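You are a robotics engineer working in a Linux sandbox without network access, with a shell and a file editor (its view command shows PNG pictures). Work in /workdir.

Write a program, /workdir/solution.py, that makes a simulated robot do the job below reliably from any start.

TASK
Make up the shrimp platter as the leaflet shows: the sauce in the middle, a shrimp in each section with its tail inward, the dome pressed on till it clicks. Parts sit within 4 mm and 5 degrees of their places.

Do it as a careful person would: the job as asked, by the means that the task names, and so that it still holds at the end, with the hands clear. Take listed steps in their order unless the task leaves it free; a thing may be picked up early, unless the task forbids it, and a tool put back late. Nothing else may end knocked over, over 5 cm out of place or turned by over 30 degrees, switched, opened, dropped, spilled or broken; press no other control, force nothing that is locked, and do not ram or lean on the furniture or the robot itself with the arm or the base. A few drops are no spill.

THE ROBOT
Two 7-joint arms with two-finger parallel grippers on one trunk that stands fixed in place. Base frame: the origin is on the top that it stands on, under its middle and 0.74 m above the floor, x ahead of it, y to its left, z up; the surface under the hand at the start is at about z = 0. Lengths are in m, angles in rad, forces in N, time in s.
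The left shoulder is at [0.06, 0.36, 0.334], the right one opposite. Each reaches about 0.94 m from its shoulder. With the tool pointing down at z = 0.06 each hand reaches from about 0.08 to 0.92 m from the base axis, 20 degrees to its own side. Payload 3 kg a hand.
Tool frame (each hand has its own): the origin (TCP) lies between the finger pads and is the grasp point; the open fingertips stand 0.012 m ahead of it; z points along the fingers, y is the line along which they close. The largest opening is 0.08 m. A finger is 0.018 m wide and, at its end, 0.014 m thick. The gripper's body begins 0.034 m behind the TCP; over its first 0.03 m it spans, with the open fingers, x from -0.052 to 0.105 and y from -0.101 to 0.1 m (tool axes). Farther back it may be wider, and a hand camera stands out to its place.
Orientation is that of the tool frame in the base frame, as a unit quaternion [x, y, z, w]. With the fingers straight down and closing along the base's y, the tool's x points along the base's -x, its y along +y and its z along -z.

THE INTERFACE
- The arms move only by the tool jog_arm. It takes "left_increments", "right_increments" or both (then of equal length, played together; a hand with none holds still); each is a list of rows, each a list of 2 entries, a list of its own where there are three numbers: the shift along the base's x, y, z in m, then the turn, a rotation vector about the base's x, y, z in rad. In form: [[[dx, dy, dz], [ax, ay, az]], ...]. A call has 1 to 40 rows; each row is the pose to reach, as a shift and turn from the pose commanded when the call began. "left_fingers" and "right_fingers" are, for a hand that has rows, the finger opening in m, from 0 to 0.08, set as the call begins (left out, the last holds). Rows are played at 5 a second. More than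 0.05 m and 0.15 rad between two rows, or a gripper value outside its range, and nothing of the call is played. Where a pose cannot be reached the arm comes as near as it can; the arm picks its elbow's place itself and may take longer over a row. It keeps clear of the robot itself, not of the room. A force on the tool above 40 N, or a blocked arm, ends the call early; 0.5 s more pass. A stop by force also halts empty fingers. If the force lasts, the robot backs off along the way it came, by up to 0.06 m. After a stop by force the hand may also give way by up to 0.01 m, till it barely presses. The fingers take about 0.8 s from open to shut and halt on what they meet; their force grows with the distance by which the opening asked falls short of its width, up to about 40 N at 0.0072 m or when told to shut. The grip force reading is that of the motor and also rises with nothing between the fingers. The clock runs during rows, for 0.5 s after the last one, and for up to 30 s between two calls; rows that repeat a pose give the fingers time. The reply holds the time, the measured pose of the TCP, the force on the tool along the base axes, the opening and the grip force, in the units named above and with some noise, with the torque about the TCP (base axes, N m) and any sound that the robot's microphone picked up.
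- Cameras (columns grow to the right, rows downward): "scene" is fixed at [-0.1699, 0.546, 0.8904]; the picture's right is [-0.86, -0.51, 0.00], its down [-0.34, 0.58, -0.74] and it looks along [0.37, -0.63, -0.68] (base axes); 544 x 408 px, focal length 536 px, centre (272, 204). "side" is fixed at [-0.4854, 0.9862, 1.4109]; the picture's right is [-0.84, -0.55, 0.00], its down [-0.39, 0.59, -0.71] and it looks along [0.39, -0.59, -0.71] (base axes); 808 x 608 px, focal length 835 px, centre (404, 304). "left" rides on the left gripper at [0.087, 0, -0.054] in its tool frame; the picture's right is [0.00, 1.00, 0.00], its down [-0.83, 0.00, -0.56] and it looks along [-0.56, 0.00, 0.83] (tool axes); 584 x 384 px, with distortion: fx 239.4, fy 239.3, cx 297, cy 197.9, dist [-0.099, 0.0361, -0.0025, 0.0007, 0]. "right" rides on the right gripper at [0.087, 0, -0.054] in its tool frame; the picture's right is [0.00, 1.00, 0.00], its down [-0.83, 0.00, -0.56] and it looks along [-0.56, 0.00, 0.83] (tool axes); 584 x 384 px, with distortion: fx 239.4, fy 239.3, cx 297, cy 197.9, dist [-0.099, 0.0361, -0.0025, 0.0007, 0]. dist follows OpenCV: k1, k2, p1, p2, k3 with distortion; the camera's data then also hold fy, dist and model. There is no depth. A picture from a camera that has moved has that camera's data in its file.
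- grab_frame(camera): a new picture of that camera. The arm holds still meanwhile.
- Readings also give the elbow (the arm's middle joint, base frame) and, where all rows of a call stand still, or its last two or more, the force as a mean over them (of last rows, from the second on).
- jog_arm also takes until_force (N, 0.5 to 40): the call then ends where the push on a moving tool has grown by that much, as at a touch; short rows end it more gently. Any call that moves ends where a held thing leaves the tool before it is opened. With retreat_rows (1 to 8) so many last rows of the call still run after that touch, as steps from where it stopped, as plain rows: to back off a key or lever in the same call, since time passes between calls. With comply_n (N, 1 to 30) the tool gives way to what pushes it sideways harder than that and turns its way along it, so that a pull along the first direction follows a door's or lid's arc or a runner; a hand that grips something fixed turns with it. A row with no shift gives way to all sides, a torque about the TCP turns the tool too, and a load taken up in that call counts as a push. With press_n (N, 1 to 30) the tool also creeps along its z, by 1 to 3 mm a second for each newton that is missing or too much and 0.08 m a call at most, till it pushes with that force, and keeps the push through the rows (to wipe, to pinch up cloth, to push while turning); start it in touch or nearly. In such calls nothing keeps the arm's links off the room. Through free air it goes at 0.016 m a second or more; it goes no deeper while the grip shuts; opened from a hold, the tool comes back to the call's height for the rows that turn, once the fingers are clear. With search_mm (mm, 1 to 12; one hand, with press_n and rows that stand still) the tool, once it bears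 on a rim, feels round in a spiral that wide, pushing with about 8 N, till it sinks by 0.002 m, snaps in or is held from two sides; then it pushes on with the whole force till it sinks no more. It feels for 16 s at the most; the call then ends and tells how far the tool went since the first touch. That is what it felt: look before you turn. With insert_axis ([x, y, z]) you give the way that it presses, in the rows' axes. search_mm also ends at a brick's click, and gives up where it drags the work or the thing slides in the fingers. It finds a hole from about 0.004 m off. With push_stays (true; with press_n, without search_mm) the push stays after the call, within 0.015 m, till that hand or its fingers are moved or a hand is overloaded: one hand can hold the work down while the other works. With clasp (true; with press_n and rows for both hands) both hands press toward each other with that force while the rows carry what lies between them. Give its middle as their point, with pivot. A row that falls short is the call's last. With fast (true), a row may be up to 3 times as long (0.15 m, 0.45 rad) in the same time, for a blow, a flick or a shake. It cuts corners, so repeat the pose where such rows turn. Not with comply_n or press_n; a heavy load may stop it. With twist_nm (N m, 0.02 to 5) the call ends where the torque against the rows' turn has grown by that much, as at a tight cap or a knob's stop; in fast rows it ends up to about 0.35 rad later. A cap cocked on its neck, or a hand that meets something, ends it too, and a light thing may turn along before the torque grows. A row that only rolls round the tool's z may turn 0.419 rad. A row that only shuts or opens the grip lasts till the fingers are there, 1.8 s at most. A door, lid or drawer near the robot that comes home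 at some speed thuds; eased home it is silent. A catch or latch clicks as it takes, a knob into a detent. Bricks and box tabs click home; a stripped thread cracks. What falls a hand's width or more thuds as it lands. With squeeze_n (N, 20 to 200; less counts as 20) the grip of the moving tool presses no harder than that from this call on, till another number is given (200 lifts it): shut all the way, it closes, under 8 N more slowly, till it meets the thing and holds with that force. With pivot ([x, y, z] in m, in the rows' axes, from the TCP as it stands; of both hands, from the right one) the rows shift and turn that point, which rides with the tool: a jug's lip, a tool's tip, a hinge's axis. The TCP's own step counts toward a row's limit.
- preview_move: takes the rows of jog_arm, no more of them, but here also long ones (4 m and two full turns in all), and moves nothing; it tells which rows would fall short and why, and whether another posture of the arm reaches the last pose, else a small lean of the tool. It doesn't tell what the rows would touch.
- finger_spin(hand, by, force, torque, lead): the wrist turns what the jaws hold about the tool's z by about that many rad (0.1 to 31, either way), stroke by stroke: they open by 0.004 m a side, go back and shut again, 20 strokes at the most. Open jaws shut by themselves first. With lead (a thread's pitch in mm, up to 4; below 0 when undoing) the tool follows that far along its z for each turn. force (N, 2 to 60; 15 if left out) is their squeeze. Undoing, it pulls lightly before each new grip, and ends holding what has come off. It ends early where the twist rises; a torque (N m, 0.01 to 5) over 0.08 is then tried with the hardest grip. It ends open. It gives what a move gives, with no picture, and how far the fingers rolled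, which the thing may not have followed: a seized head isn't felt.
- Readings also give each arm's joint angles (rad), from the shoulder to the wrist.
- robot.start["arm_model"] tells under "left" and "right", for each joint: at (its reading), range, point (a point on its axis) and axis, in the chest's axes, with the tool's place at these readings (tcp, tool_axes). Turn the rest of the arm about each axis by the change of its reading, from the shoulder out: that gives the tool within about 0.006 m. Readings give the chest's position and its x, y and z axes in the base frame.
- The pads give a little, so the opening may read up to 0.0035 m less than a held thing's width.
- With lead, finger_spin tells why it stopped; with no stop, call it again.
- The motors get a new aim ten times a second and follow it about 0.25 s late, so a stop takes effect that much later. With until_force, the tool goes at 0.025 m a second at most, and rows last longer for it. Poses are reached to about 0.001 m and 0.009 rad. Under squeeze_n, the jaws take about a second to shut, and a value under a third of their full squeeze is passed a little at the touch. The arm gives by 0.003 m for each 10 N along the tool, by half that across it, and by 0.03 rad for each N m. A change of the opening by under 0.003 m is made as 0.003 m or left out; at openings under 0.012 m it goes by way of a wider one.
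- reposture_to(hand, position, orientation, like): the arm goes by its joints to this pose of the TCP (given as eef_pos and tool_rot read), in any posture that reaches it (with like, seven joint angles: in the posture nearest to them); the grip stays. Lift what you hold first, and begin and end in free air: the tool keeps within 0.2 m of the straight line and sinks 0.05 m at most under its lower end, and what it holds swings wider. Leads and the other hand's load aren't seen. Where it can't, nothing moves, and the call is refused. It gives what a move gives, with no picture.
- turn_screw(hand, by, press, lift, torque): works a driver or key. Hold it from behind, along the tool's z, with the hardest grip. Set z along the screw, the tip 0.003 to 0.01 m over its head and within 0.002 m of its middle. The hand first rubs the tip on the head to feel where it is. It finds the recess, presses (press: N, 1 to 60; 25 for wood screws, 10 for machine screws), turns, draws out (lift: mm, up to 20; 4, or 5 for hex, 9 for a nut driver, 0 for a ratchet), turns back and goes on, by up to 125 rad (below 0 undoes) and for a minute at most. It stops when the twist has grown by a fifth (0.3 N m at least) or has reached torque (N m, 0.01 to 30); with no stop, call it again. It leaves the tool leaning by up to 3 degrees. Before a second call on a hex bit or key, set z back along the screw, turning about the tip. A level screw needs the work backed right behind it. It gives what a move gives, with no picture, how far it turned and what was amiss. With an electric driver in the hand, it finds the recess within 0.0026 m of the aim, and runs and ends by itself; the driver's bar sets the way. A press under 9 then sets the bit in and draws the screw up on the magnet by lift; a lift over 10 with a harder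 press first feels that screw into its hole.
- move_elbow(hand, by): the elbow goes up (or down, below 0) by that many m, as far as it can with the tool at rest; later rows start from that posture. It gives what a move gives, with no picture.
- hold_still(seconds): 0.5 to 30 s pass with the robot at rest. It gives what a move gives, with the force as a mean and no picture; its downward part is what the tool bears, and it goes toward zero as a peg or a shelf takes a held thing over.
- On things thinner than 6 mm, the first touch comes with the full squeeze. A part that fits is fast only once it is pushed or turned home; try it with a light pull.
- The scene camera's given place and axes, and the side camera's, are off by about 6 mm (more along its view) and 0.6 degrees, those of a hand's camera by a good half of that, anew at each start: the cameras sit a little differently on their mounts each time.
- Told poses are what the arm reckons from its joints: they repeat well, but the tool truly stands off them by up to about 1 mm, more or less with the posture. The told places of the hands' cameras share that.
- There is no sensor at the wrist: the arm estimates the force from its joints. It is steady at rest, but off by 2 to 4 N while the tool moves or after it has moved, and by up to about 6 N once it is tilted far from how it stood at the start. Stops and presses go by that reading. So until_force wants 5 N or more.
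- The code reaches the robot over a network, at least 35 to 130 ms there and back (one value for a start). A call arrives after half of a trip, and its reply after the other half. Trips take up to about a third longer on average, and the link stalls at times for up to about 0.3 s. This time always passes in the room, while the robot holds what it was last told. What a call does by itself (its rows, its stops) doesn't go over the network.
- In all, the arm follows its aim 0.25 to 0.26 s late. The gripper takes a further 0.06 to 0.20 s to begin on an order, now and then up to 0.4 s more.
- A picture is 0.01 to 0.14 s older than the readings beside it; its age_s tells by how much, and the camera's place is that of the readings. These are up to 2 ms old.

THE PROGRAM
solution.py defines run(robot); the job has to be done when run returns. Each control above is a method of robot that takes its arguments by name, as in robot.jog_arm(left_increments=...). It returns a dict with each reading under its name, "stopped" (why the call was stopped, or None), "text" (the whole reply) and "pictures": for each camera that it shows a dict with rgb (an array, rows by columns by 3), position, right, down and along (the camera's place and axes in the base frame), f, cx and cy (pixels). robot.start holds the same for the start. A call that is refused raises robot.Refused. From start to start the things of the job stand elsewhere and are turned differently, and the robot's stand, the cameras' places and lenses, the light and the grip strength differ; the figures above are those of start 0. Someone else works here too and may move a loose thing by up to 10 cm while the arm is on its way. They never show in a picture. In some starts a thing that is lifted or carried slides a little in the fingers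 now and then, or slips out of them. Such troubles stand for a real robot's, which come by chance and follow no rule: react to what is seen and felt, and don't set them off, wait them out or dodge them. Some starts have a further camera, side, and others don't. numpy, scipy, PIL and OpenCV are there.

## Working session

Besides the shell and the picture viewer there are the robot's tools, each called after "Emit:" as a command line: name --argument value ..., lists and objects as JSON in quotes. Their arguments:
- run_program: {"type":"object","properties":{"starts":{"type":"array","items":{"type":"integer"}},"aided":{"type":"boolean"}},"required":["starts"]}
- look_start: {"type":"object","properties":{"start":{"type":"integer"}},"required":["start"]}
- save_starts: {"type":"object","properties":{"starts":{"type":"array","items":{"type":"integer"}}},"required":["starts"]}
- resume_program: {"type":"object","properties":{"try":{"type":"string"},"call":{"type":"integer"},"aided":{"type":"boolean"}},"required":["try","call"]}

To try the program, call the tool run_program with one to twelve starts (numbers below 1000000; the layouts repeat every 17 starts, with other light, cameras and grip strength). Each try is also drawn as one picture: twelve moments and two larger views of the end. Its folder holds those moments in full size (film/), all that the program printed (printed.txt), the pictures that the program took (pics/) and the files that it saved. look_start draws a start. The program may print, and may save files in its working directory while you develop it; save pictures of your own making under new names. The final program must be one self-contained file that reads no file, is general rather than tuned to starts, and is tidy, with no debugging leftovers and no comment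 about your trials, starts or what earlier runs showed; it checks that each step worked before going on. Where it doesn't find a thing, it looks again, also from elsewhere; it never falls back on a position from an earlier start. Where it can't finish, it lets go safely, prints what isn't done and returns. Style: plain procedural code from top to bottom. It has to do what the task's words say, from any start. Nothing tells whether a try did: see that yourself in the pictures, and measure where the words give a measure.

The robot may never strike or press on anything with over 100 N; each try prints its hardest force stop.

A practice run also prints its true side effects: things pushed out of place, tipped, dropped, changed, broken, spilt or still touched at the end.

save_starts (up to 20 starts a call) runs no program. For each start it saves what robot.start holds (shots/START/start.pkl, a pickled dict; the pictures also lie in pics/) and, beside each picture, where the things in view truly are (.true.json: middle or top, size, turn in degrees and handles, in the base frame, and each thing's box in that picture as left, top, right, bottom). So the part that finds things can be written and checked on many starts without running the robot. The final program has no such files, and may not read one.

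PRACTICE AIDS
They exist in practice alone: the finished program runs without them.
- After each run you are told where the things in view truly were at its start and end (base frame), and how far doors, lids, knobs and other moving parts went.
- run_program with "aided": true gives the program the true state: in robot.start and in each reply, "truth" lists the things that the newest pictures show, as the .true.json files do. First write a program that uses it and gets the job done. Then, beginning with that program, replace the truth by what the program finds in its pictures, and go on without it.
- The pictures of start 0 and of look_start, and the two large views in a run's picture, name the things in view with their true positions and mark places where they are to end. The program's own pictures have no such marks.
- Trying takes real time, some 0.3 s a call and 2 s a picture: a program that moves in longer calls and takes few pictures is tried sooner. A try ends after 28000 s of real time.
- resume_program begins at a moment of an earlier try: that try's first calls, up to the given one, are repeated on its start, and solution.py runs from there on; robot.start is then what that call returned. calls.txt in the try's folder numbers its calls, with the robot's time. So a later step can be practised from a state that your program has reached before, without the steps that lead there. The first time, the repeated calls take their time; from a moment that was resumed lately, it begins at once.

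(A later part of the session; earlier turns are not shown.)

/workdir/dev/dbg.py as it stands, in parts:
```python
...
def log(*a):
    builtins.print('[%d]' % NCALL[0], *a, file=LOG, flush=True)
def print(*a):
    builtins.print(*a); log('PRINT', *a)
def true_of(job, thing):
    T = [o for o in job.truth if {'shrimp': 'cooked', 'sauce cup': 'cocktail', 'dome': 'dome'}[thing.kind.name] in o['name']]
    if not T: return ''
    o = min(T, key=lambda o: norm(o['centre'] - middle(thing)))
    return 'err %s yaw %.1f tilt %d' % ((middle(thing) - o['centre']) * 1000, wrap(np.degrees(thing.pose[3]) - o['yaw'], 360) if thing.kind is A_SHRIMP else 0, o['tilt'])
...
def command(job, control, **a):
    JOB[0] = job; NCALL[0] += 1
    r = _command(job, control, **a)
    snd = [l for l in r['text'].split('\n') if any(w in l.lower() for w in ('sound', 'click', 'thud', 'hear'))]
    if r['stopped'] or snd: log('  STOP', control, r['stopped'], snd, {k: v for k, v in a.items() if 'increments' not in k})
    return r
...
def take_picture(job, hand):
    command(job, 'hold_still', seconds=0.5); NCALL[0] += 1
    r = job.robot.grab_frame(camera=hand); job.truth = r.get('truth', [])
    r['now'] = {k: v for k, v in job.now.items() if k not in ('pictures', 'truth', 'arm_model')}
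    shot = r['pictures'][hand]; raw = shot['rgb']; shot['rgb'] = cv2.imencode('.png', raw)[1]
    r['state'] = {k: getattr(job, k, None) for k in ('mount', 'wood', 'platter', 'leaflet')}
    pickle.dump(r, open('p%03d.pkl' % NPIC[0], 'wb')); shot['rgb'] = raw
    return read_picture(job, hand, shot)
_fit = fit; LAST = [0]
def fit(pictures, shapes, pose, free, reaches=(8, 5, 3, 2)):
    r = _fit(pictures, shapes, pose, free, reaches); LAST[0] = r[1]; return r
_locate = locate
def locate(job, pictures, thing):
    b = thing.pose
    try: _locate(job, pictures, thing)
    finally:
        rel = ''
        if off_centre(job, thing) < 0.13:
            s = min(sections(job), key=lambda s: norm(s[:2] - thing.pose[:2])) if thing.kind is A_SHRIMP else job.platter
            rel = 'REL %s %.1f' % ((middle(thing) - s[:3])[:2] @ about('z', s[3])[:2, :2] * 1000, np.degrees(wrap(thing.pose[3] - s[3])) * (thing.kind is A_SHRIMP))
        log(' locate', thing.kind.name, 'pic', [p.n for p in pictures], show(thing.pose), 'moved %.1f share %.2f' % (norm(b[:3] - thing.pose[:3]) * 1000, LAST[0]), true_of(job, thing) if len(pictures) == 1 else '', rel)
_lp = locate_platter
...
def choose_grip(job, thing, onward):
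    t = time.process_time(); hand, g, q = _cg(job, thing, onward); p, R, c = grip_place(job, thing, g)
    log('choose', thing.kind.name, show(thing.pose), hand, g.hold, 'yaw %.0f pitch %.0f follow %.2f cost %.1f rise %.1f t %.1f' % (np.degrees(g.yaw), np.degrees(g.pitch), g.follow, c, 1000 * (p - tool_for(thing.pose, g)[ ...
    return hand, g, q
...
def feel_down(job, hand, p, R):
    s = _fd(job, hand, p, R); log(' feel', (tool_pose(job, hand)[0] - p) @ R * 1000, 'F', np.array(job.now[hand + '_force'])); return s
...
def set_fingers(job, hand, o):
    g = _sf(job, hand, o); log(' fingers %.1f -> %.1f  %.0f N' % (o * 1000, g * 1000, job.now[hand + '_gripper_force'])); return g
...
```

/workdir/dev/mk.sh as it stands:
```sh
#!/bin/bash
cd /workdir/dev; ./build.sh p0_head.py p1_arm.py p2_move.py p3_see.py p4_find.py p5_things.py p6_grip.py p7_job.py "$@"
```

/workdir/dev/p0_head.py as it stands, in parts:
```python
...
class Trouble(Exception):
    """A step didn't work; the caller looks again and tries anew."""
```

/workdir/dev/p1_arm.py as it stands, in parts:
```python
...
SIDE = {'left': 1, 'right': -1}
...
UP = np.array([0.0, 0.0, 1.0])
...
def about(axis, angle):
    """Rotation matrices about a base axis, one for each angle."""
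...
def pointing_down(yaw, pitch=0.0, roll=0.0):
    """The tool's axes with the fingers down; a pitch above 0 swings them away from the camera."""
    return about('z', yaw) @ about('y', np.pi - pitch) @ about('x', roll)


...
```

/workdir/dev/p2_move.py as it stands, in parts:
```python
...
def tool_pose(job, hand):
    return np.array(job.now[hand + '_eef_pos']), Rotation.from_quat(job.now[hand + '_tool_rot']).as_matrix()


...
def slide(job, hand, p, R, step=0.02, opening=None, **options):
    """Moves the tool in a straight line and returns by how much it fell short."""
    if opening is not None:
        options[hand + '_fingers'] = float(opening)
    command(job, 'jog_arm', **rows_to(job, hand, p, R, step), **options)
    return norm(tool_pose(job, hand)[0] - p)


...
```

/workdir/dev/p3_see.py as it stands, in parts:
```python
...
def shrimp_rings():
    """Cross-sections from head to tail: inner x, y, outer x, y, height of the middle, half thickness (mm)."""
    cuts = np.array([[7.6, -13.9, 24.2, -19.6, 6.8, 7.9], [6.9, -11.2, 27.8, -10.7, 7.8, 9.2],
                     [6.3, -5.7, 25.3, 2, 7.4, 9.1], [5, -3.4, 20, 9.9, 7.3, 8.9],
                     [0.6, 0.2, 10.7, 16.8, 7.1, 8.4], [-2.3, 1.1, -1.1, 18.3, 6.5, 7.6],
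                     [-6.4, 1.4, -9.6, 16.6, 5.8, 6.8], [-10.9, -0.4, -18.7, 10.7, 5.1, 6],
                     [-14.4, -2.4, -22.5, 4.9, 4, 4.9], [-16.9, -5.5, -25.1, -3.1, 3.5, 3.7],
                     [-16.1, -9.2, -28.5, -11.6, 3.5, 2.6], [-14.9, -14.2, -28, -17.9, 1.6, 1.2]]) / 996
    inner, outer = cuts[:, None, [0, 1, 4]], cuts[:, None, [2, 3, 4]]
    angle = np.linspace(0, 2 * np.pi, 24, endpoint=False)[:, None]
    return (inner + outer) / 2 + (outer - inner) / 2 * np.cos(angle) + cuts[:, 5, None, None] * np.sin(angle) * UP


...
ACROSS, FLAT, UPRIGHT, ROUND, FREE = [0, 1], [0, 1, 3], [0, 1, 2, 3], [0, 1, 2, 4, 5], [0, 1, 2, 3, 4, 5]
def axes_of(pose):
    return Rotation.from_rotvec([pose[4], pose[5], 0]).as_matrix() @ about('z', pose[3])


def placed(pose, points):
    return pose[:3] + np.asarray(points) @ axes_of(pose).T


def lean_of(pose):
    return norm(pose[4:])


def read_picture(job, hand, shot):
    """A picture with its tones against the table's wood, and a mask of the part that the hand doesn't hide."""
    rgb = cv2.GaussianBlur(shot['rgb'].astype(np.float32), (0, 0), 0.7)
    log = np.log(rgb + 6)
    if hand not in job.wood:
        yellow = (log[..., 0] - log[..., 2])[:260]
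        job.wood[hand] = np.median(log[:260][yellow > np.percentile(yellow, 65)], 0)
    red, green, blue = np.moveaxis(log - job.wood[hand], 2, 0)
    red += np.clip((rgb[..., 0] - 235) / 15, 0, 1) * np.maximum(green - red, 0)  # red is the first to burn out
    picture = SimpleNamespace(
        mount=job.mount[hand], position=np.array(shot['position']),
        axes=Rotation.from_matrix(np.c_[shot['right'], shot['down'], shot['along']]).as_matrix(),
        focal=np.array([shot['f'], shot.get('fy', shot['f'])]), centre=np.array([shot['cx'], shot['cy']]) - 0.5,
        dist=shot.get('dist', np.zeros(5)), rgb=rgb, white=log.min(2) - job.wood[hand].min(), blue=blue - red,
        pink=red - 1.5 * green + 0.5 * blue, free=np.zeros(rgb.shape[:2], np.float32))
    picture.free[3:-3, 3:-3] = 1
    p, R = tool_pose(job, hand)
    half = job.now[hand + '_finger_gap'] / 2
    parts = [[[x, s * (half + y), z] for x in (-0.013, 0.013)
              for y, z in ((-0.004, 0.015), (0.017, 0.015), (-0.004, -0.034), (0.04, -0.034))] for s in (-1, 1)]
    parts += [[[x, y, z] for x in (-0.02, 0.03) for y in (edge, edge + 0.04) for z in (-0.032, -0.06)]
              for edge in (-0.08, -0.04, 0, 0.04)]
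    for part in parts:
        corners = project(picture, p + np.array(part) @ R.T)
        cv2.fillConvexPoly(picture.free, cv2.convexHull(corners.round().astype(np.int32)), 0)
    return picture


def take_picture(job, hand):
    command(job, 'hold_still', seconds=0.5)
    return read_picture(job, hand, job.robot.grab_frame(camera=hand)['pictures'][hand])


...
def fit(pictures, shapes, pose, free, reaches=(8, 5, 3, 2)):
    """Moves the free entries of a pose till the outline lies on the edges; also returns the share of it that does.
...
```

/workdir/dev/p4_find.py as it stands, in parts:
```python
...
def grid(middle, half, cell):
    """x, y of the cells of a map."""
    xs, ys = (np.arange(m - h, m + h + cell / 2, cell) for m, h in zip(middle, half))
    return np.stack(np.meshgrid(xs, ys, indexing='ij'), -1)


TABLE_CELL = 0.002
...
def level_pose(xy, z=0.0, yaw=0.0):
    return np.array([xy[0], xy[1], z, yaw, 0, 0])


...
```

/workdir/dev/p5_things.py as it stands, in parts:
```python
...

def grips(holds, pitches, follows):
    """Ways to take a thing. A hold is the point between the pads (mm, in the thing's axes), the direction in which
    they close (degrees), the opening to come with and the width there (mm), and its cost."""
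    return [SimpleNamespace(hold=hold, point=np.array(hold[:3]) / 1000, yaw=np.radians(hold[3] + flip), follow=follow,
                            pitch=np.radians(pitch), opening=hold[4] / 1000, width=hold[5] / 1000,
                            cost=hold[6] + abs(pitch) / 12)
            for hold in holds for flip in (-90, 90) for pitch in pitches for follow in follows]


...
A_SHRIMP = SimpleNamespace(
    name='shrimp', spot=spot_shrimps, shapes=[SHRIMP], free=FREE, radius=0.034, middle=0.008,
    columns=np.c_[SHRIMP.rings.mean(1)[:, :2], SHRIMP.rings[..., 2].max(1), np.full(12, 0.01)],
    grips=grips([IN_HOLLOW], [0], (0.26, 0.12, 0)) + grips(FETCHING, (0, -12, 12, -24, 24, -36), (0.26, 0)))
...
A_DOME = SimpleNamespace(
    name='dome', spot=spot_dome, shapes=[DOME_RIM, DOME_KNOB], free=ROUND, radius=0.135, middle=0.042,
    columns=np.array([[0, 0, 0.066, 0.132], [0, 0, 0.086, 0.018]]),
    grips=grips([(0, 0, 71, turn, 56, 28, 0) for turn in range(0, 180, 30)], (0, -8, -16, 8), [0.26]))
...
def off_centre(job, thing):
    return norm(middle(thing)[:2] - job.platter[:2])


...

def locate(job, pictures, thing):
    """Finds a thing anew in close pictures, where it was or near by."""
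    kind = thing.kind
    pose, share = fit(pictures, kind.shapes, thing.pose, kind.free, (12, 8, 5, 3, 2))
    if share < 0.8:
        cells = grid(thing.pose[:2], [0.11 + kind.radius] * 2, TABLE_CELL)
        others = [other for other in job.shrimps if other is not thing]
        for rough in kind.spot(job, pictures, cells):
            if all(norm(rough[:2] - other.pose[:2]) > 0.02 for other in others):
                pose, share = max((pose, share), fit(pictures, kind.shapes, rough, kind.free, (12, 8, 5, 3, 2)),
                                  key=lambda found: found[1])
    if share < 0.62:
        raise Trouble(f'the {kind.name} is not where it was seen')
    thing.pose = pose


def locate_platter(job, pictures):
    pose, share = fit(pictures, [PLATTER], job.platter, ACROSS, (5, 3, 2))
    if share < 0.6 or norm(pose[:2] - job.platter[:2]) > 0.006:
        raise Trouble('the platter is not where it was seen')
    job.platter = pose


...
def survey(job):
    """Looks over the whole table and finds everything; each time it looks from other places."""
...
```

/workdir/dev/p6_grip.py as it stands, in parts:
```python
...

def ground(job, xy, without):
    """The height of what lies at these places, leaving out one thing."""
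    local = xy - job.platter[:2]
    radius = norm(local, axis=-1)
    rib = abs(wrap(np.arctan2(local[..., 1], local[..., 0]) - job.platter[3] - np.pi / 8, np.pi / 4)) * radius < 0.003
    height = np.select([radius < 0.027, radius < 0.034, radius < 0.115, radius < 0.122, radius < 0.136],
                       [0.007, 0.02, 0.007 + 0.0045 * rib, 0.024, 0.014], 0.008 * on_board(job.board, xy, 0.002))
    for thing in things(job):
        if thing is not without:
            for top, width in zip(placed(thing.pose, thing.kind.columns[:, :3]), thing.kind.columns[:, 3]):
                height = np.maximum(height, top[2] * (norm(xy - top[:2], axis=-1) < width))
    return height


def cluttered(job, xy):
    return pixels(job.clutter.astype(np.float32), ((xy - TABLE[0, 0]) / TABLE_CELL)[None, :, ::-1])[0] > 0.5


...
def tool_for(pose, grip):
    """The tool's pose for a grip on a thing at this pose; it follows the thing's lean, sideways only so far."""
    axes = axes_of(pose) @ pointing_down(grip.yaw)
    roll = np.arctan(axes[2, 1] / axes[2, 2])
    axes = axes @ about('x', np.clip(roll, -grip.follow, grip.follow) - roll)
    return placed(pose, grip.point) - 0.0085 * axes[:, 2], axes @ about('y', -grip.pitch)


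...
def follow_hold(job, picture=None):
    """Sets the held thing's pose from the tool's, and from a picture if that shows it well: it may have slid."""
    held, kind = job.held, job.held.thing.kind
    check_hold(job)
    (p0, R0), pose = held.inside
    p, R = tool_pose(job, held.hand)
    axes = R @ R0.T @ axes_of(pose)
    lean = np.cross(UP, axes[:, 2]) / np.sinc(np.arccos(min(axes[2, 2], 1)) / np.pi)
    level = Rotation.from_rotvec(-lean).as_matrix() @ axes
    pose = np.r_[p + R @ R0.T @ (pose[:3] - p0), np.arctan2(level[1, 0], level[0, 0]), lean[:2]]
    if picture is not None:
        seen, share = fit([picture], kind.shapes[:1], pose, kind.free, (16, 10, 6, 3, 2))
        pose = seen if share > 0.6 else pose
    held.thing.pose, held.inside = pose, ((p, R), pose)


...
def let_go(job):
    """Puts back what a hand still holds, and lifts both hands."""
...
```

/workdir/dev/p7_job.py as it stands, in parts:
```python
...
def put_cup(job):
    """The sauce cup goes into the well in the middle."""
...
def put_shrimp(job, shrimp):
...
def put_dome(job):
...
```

```bash
cd /workdir/dev; python - <<'E'
s=open('p3_see.py').read()
old=s[s.index('    cuts = np.array'):s.index('    inner, outer = cuts')]
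new='''    cuts = np.array([[8.4, -13.5, 24.8, -19.4, 7.4, 7.9], [7.7, -11.2, 28.3, -10.4, 8.2, 9.2],
                     [7.4, -6.1, 26, 2, 8.2, 8.8], [5.9, -3.1, 20.5, 10.3, 8.1, 8.5],
                     [1.3, 0.8, 10.8, 17.2, 7.7, 8.4], [-2.3, 1.8, -1, 18.5, 7, 7.5],
                     [-6, 1.8, -9.2, 16.6, 6.4, 6.6], [-10.9, -0.1, -18.1, 10.8, 5.7, 5.8],
                     [-14.1, -2, -21.6, 5.1, 4.6, 4.7], [-16.5, -5.3, -24.6, -3.4, 4, 3.4],
                     [-15.5, -9.4, -27.8, -12.1, 4.2, 2.4], [-14.7, -13.9, -27, -17.5, 2.2, 0.9]]) / 1000
'''
s=s.replace(old,new); open('p3_see.py','w').write(s)

s=open('p5_things.py').read()
old=s[s.index('def locate(job'):s.index('def locate_platter')]
new='''def fit_thing(job, pictures, thing, pose):
    """Fits a thing's outline; one that is found to lie level is set on what is under it."""
    kind = thing.kind
    pose, share = fit(pictures, kind.shapes, pose, kind.free, (12, 8, 5, 3, 2))
    under = ground(job, placed(pose, kind.columns[:, :3])[:, :2], thing)
    rest = under[abs(under - pose[2]).argmin()]
    if kind is A_SHRIMP and lean_of(pose) < 0.08 and abs(rest - pose[2]) < 0.004:
        return fit(pictures, kind.shapes, level_pose(pose, rest, pose[3]), FLAT, (4, 2))
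    return pose, share * (-0.006 < pose[2] < under.max() + 0.03 * (kind is A_DOME) + 0.015 and lean_of(pose) < 0.9)


def locate(job, pictures, thing):
    """Finds a thing anew in close pictures, where it was or near by."""
    kind = thing.kind
    found = [fit_thing(job, pictures, thing, thing.pose)]
    if found[0][1] < 0.75:
        cells = grid(thing.pose[:2], [0.11 + kind.radius] * 2, TABLE_CELL)
        others = [other for other in job.shrimps + [job.cup] if other is not thing and kind is A_SHRIMP]
        found += [fit_thing(job, pictures, thing, rough) for rough in kind.spot(job, pictures, cells)
                  if all(norm(rough[:2] - other.pose[:2]) > 0.022 for other in others)]
    pose, share = max(found, key=lambda entry: entry[1])
    if share < 0.6:
        raise Trouble(f'the {kind.name} is not where it was seen')
    thing.pose = pose


'''
s=s.replace(old,new)
g=open('p6_grip.py').read(); gr=g[g.index('def ground'):g.index('def cluttered')]
open('p6_grip.py','w').write(g.replace(gr,''))
s=s.replace('def fit_thing',gr+'def fit_thing')
s=s.replace('''def grips(holds, pitches, follows):''','''def grips(holds, pitches, follows, tilt=0):''').replace('''yaw=np.radians(hold[3] + flip), follow=follow,
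                            pitch=np.radians(pitch), opening=hold[4] / 1000, width=hold[5] / 1000,
                            cost=hold[6] + abs(pitch) / 12)''','''follow=follow, pitch=np.radians(pitch), flip=flip,
                            axes=about('z', np.radians(hold[3] - 90)) @ about('x', tilt) @ pointing_down(flip),
                            opening=hold[4] / 1000, width=hold[5] / 1000, cost=hold[6] + abs(pitch) / 12)''').replace("for flip in (-90, 90)","for flip in (0, np.pi)")
open('p5_things.py','w').write(s)
g=open('p6_grip.py').read()
g=g.replace("axes_of(pose) @ pointing_down(grip.yaw)","axes_of(pose) @ grip.axes")
g=g.replace("(16, 10, 6, 3, 2))\n        pose = seen if share > 0.6 else pose","(16, 10, 6, 3, 2))\n        pose = seen if share > 0.6 and kind is not A_SHRIMP else pose")
open('p6_grip.py','w').write(g)
g=open('p7_job.py').read(); g=g.replace("grip.yaw","grip.flip"); open('p7_job.py','w').write(g)
g=open('dbg.py').read(); g=g.replace("'yaw %.0f pitch","'flip %.0f pitch").replace("np.degrees(g.yaw)","np.degrees(g.flip)").replace("for k in ('mount', 'wood', 'platter', 'leaflet')}","for k in ('mount', 'wood', 'platter', 'leaflet', 'board')}; r['held'] = job.held and (job.held.inside, job.held.grip.hold, job.held.grip.flip)")
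g=g.replace("r = _fit(pictures, shapes, pose, free, reaches); LAST[0] = r[1]; return r","r = _fit(pictures, shapes, pose, free, reaches); LAST[0] = r[1]; return r\n_ft = fit_thing; BEST = [0]\ndef fit_thing(*a):\n    r = _ft(*a); BEST[0] = max(BEST[0], r[1]); return r").replace("    b = thing.pose\n    try: _locate","    b = thing.pose; BEST[0] = 0\n    try: _locate").replace("* 1000, LAST[0]), true_of(job, thing)","* 1000, BEST[0]), true_of(job, thing)").replace("r['stopped'], snd,","(r['stopped'] or '')[:70], snd,")
open('dbg.py','w').write(g)
E
cat > exp.py <<'E'
def run(robot):
    job = SimpleNamespace(robot=robot, now=robot.start, random=np.random.default_rng(0), surveys=0, wood={},
                          mount={hand: np.zeros(6) for hand in SIDE}, held=None, dome=None,
                          leaflet=SimpleNamespace(foot=np.array([0.48, 0, 0]), yaw=0.0, half_width=1.0))
    for hand, side in SIDE.items():
        p, R = tool_pose(job, hand)
        slide(job, hand, np.array([0.42, side * max(0.25, side * p[1]), 0.4]), R, step=0.04)
    survey(job); put_cup(job)
    global shrimp_is_in
    n = 0
    for shrimp in sorted(job.shrimps, key=lambda s: norm(s.pose[:2] - job.board.middle))[:6]:
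        try:
            put_shrimp(job, shrimp)
            if off_centre(job, shrimp) > 0.13: continue
        except Trouble as t:
            print(t); let_go(job); continue
        # regrasp trial
        hand = 'left' if tool_pose(job, 'left')[0][2] < 0.12 else 'right'
        tilt = (6, 4, 8, 0, 6, 6)[n]; n += 1
        G = grips([(-3.5, 7, 7, 95, 27, 20, 0)], [0], [1], np.radians(tilt)); R0 = tool_pose(job, hand)[1]
        g = max(G, key=lambda g: tool_for(shrimp.pose, g)[1][:, 0] @ R0[:, 0]); p, R = tool_for(shrimp.pose, g)
        log('REGRASP tilt', tilt)
        slide(job, hand, p + 0.018 * UP, R, opening=0.027); feel_down(job, hand, p - 0.003 * UP, R)
        z = tool_pose(job, hand)[0][2]; log('  touch z %.1f' % (z * 1000))
        slide(job, hand, np.r_[p[:2], z + 0.0005], R); log('  z %.1f' % (tool_pose(job, hand)[0][2] * 1000)); z = tool_pose(job, hand)[0][2]
        set_fingers(job, hand, 0.0165); slide(job, hand, np.r_[p[:2], z + 0.02], R, step=0.005); take_picture(job, hand)
        shrimp.pose[2] += 0.02; log('  lifted gap %.1f' % (job.now[hand + '_finger_gap'] * 1000), true_of(job, shrimp)); shrimp.pose[2] -= 0.02
        feel_down(job, hand, np.r_[p[:2], z + 0.0005], R); set_fingers(job, hand, 0.026); slide(job, hand, p + 0.06 * UP, R0)
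        locate(job, [take_picture(job, hand)], shrimp)
    put_dome(job)
E
./mk.sh exp.py dbg.py
```

```text
(no output)
```

Emit:
run_program --starts '[0,7]' --aided true

```text
start 0: the program ran to its end; ended at 395 s after 297 calls; force stops 0; side effects: none; picture: runs/016_start0/film.png
truly, at the start (base frame, m): blue shrimp platter middle [0.357, -0.011, 0.012], turned -91.0 degrees; cocktail sauce cup middle [0.48, -0.218, 0.026], turned -102.0 degrees; cooked shrimp middle [0.106, -0.104, 0.008], turned -106.0 degrees; cooked shrimp middle [0.131, -0.224, 0.008], turned 96.0 degrees; cooked shrimp middle [0.487, -0.483, 0.008], turned -26.0 degrees; cooked shrimp middle [0.412, -0.306, 0.016], turned 139.0 degrees; cooked shrimp middle [0.269, -0.211, 0.016], turned 107.0 degrees; cooked shrimp middle [0.265, -0.421, 0.016], turned -67.0 degrees; cooked shrimp middle [0.489, -0.302, 0.016], turned 170.0 degrees; cooked shrimp middle [0.259, -0.327, 0.016], turned 15.0 degrees; clear platter dome middle [0.347, 0.299, 0.042], turned 86.0 degrees; shrimp platter leaflet middle [0.633, -0.394, 0.133], turned -90.0 degrees; chicken piece middle [0.367, -0.51, 0.02], turned -97.0 degrees; chicken piece middle [0.367, -0.571, 0.02], turned -70.0 degrees; celery piece middle [0.306, -0.51, 0.017], turned -75.0 degrees; tomato chunk middle [0.367, -0.632, 0.018], turned -97.0 degrees
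truly, at the end (base frame, m): blue shrimp platter middle [0.356, -0.011, 0.012], turned -91.0 degrees; cocktail sauce cup middle [0.355, -0.013, 0.025], turned -56.0 degrees; cooked shrimp middle [0.106, -0.104, 0.008], turned -106.0 degrees; cooked shrimp middle [0.131, -0.224, 0.008], turned 96.0 degrees; cooked shrimp middle [0.361, 0.079, 0.015], turned 88.0 degrees; cooked shrimp middle [0.445, -0.011, 0.015], turned 5.0 degrees; cooked shrimp middle [0.415, -0.073, 0.015], turned -47.0 degrees; cooked shrimp middle [0.265, -0.421, 0.016], turned -67.0 degrees; cooked shrimp middle [0.417, 0.051, 0.015], turned 45.0 degrees; cooked shrimp middle [0.259, -0.326, 0.016], turned 14.0 degrees; clear platter dome middle [0.356, -0.011, 0.056], turned 86.0 degrees; blue cutting board middle [0.358, -0.31, 0.004], turned -90.0 degrees
truly, parts that move: third window sash turns from 0 (shut) to 80 (open) degrees: 0 at the start, 0 to 0 on the way, 0 at the end
the shrimp has slipped out of the fingers
the arm is blocked
touch [-0.  0.  0.] time: 386.1
left_eef_pos: [0.3287, 0.4145, 0.6629]
left_tool_rot: [-0.098, 0.983, -0.013, -0.153]
left_force: [0.7, 0.6, -0.3]
left_torque: [-0.02, 0.16, -0.02]
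left_finger_gap: 0.0257
left_gripper_force: 0.0
left_joint angles: [-0.19, -0.45, -0.003, 1.6, -0.005, 2.3, 0.003]
left_elbow: [-0.0019, 0.
press [ 0. -0. -0.] dict_keys(['stopped', 'text', 'time', 'left_eef_pos', 'left_tool_rot', 'left_force', 'left_mean force', 'left_torque', 'left_finger_gap', 'left_gripper_force', 'left_joint angles', 'left_elbow', 'right_eef_pos', 'right_tool_rot', 'right_force', 'right_mean force', 'right_torque', 'right_finger_gap', 'right_gripper_force', 'right_joint angles', 'right_elbow', "right joints allow a turn about the tool's z of", 'chest position', 'chest axes', 'heard', 'truth', 'pictures']) time: 389.6
left_eef_pos: [0.3285, 0.4145, 0.663]
left_tool_rot: [-0.098, 0.983, -0.013, -0.153]
left_force: [0.7, 0.6, -0.3]
left_mean force: [0.67, 0.64, -0.25]
left_torque: [-0.02, 0.15, -0.01]
left_finger_gap: 0.0257
left_gripper_force: 0.1
left_joint angles: [-0.19, -0.45, -0.003, 1.6, -0.005, 2.3, 0.002]
left_elbow: [-0.0019, 0.3481, 0.6542]
right_eef_pos: [0.3562, -0.011, 0.0929]
right_tool_rot: [-0.497, 0.868, 0.003, 0.001]
right_force: [-1.8, -9.9, 26.7]
right_mean force: [-1.5, -8.95, 24.43]
right_torque: [0.0, 0.17, 0.22]
right_finger_gap: 0.0289
right_gripper_force: 36.1
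right_joint angles: [0.887, 0.218, -0.017, 2.541, 0.023, 0.379, -0.192]
right_elbow: [0.155, -0.2459, 0.6249]
right joints allow a turn about the tool's z of: [2.967, -4.189]
chest position: [-0.0002, -0.0002, 0.3342]
chest axes: [[1.0, 0.0, 0.0003], [0.0, 1.0, 0.0], [-0.0003, 0.0, 1.0]]
heard: snap
dome [-0.  0.  0.  0.  0. -0.]
calls 297 pics 50 time 395 cpu 13

start 7: the program ran to its end; ended at 479 s after 345 calls; force stops 0; side effects: ring dome is still touched; picture: runs/016_start7/film.png
truly, at the start (base frame, m): blue shrimp platter middle [0.323, 0.133, 0.012], turned -91.0 degrees; cocktail sauce cup middle [0.44, -0.128, 0.026], turned 96.0 degrees; cooked shrimp middle [0.252, -0.144, 0.016], turned -146.0 degrees; cooked shrimp middle [0.052, -0.107, 0.008], turned 101.0 degrees; cooked shrimp middle [0.038, -0.233, 0.008], turned -14.0 degrees; cooked shrimp middle [0.297, -0.058, 0.016], turned -141.0 degrees; cooked shrimp middle [0.356, -0.167, 0.016], turned -108.0 degrees; cooked shrimp middle [0.345, -0.245, 0.016], turned -150.0 degrees; cooked shrimp middle [0.419, -0.329, 0.008], turned -37.0 degrees; cooked shrimp middle [0.453, -0.206, 0.014], turned -99.0 degrees; clear platter dome middle [0.413, 0.483, 0.042], turned -135.0 degrees; shrimp platter leaflet middle [0.59, -0.249, 0.133], turned -89.0 degrees; chicken piece middle [0.317, -0.36, 0.02], turned -97.0 degrees; chicken piece middle [0.317, -0.421, 0.02], turned -71.0 degrees; blue cutting board middle [0.308, -0.16, 0.004], turned -90.0 degrees; small glass lid middle [0.478, -0.575, 0.026], turned -90.0 degrees
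truly, at the end (base frame, m): blue shrimp platter middle [0.323, 0.133, 0.012], turned -91.0 degrees; cocktail sauce cup middle [0.321, 0.135, 0.025], turned 50.0 degrees; cooked shrimp middle [0.251, -0.145, 0.016], turned -145.0 degrees; cooked shrimp middle [0.052, -0.107, 0.008], turned 101.0 degrees; cooked shrimp middle [0.038, -0.233, 0.008], turned -14.0 degrees; cooked shrimp middle [0.297, -0.059, 0.016], turned -140.0 degrees; cooked shrimp middle [0.382, 0.069, 0.015], turned -45.0 degrees; cooked shrimp middle [0.412, 0.132, 0.015], turned 0.0 degrees; cooked shrimp middle [0.322, 0.044, 0.015], turned -92.0 degrees; cooked shrimp middle [0.281, -0.219, 0.016], turned -179.0 degrees; clear platter dome middle [0.323, 0.132, 0.104], turned -169.0 degrees; blue cutting board middle [0.308, -0.16, 0.004], turned -90.0 degrees
truly, parts that move: third window sash turns from 0 (shut) to 80 (open) degrees: 0 at the start, 0 to 0 on the way, 0 at the end
the platter is not where it was seen
the platter is not where it was seen
Traceback (most recent call last):
  File "solution.py", line 1333, in run
    try: _run(robot)
         ~~~~^^^^^^^
  File "solution.py", line 1247, in run
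    put_dome(job)
    ~~~~~~~~^^^^^
  File "solution.py", line 1180, in put_dome
    locate_platter(job, [picture])
    ~~~~~~~~~~~~~~^^^^^^^^^^^^^^^^
  File "solution.py", line 1302, in locate_platter
    try: _lp(job, pictures)
         ~~~^^^^^^^^^^^^^^^
  File "solution.py", line 803, in locate_platter
    raise Trouble('the platter is not where it was seen')
<run_path>.Trouble: the platter is not where it was seen

calls 345 pics 63 time 479 cpu 17
```

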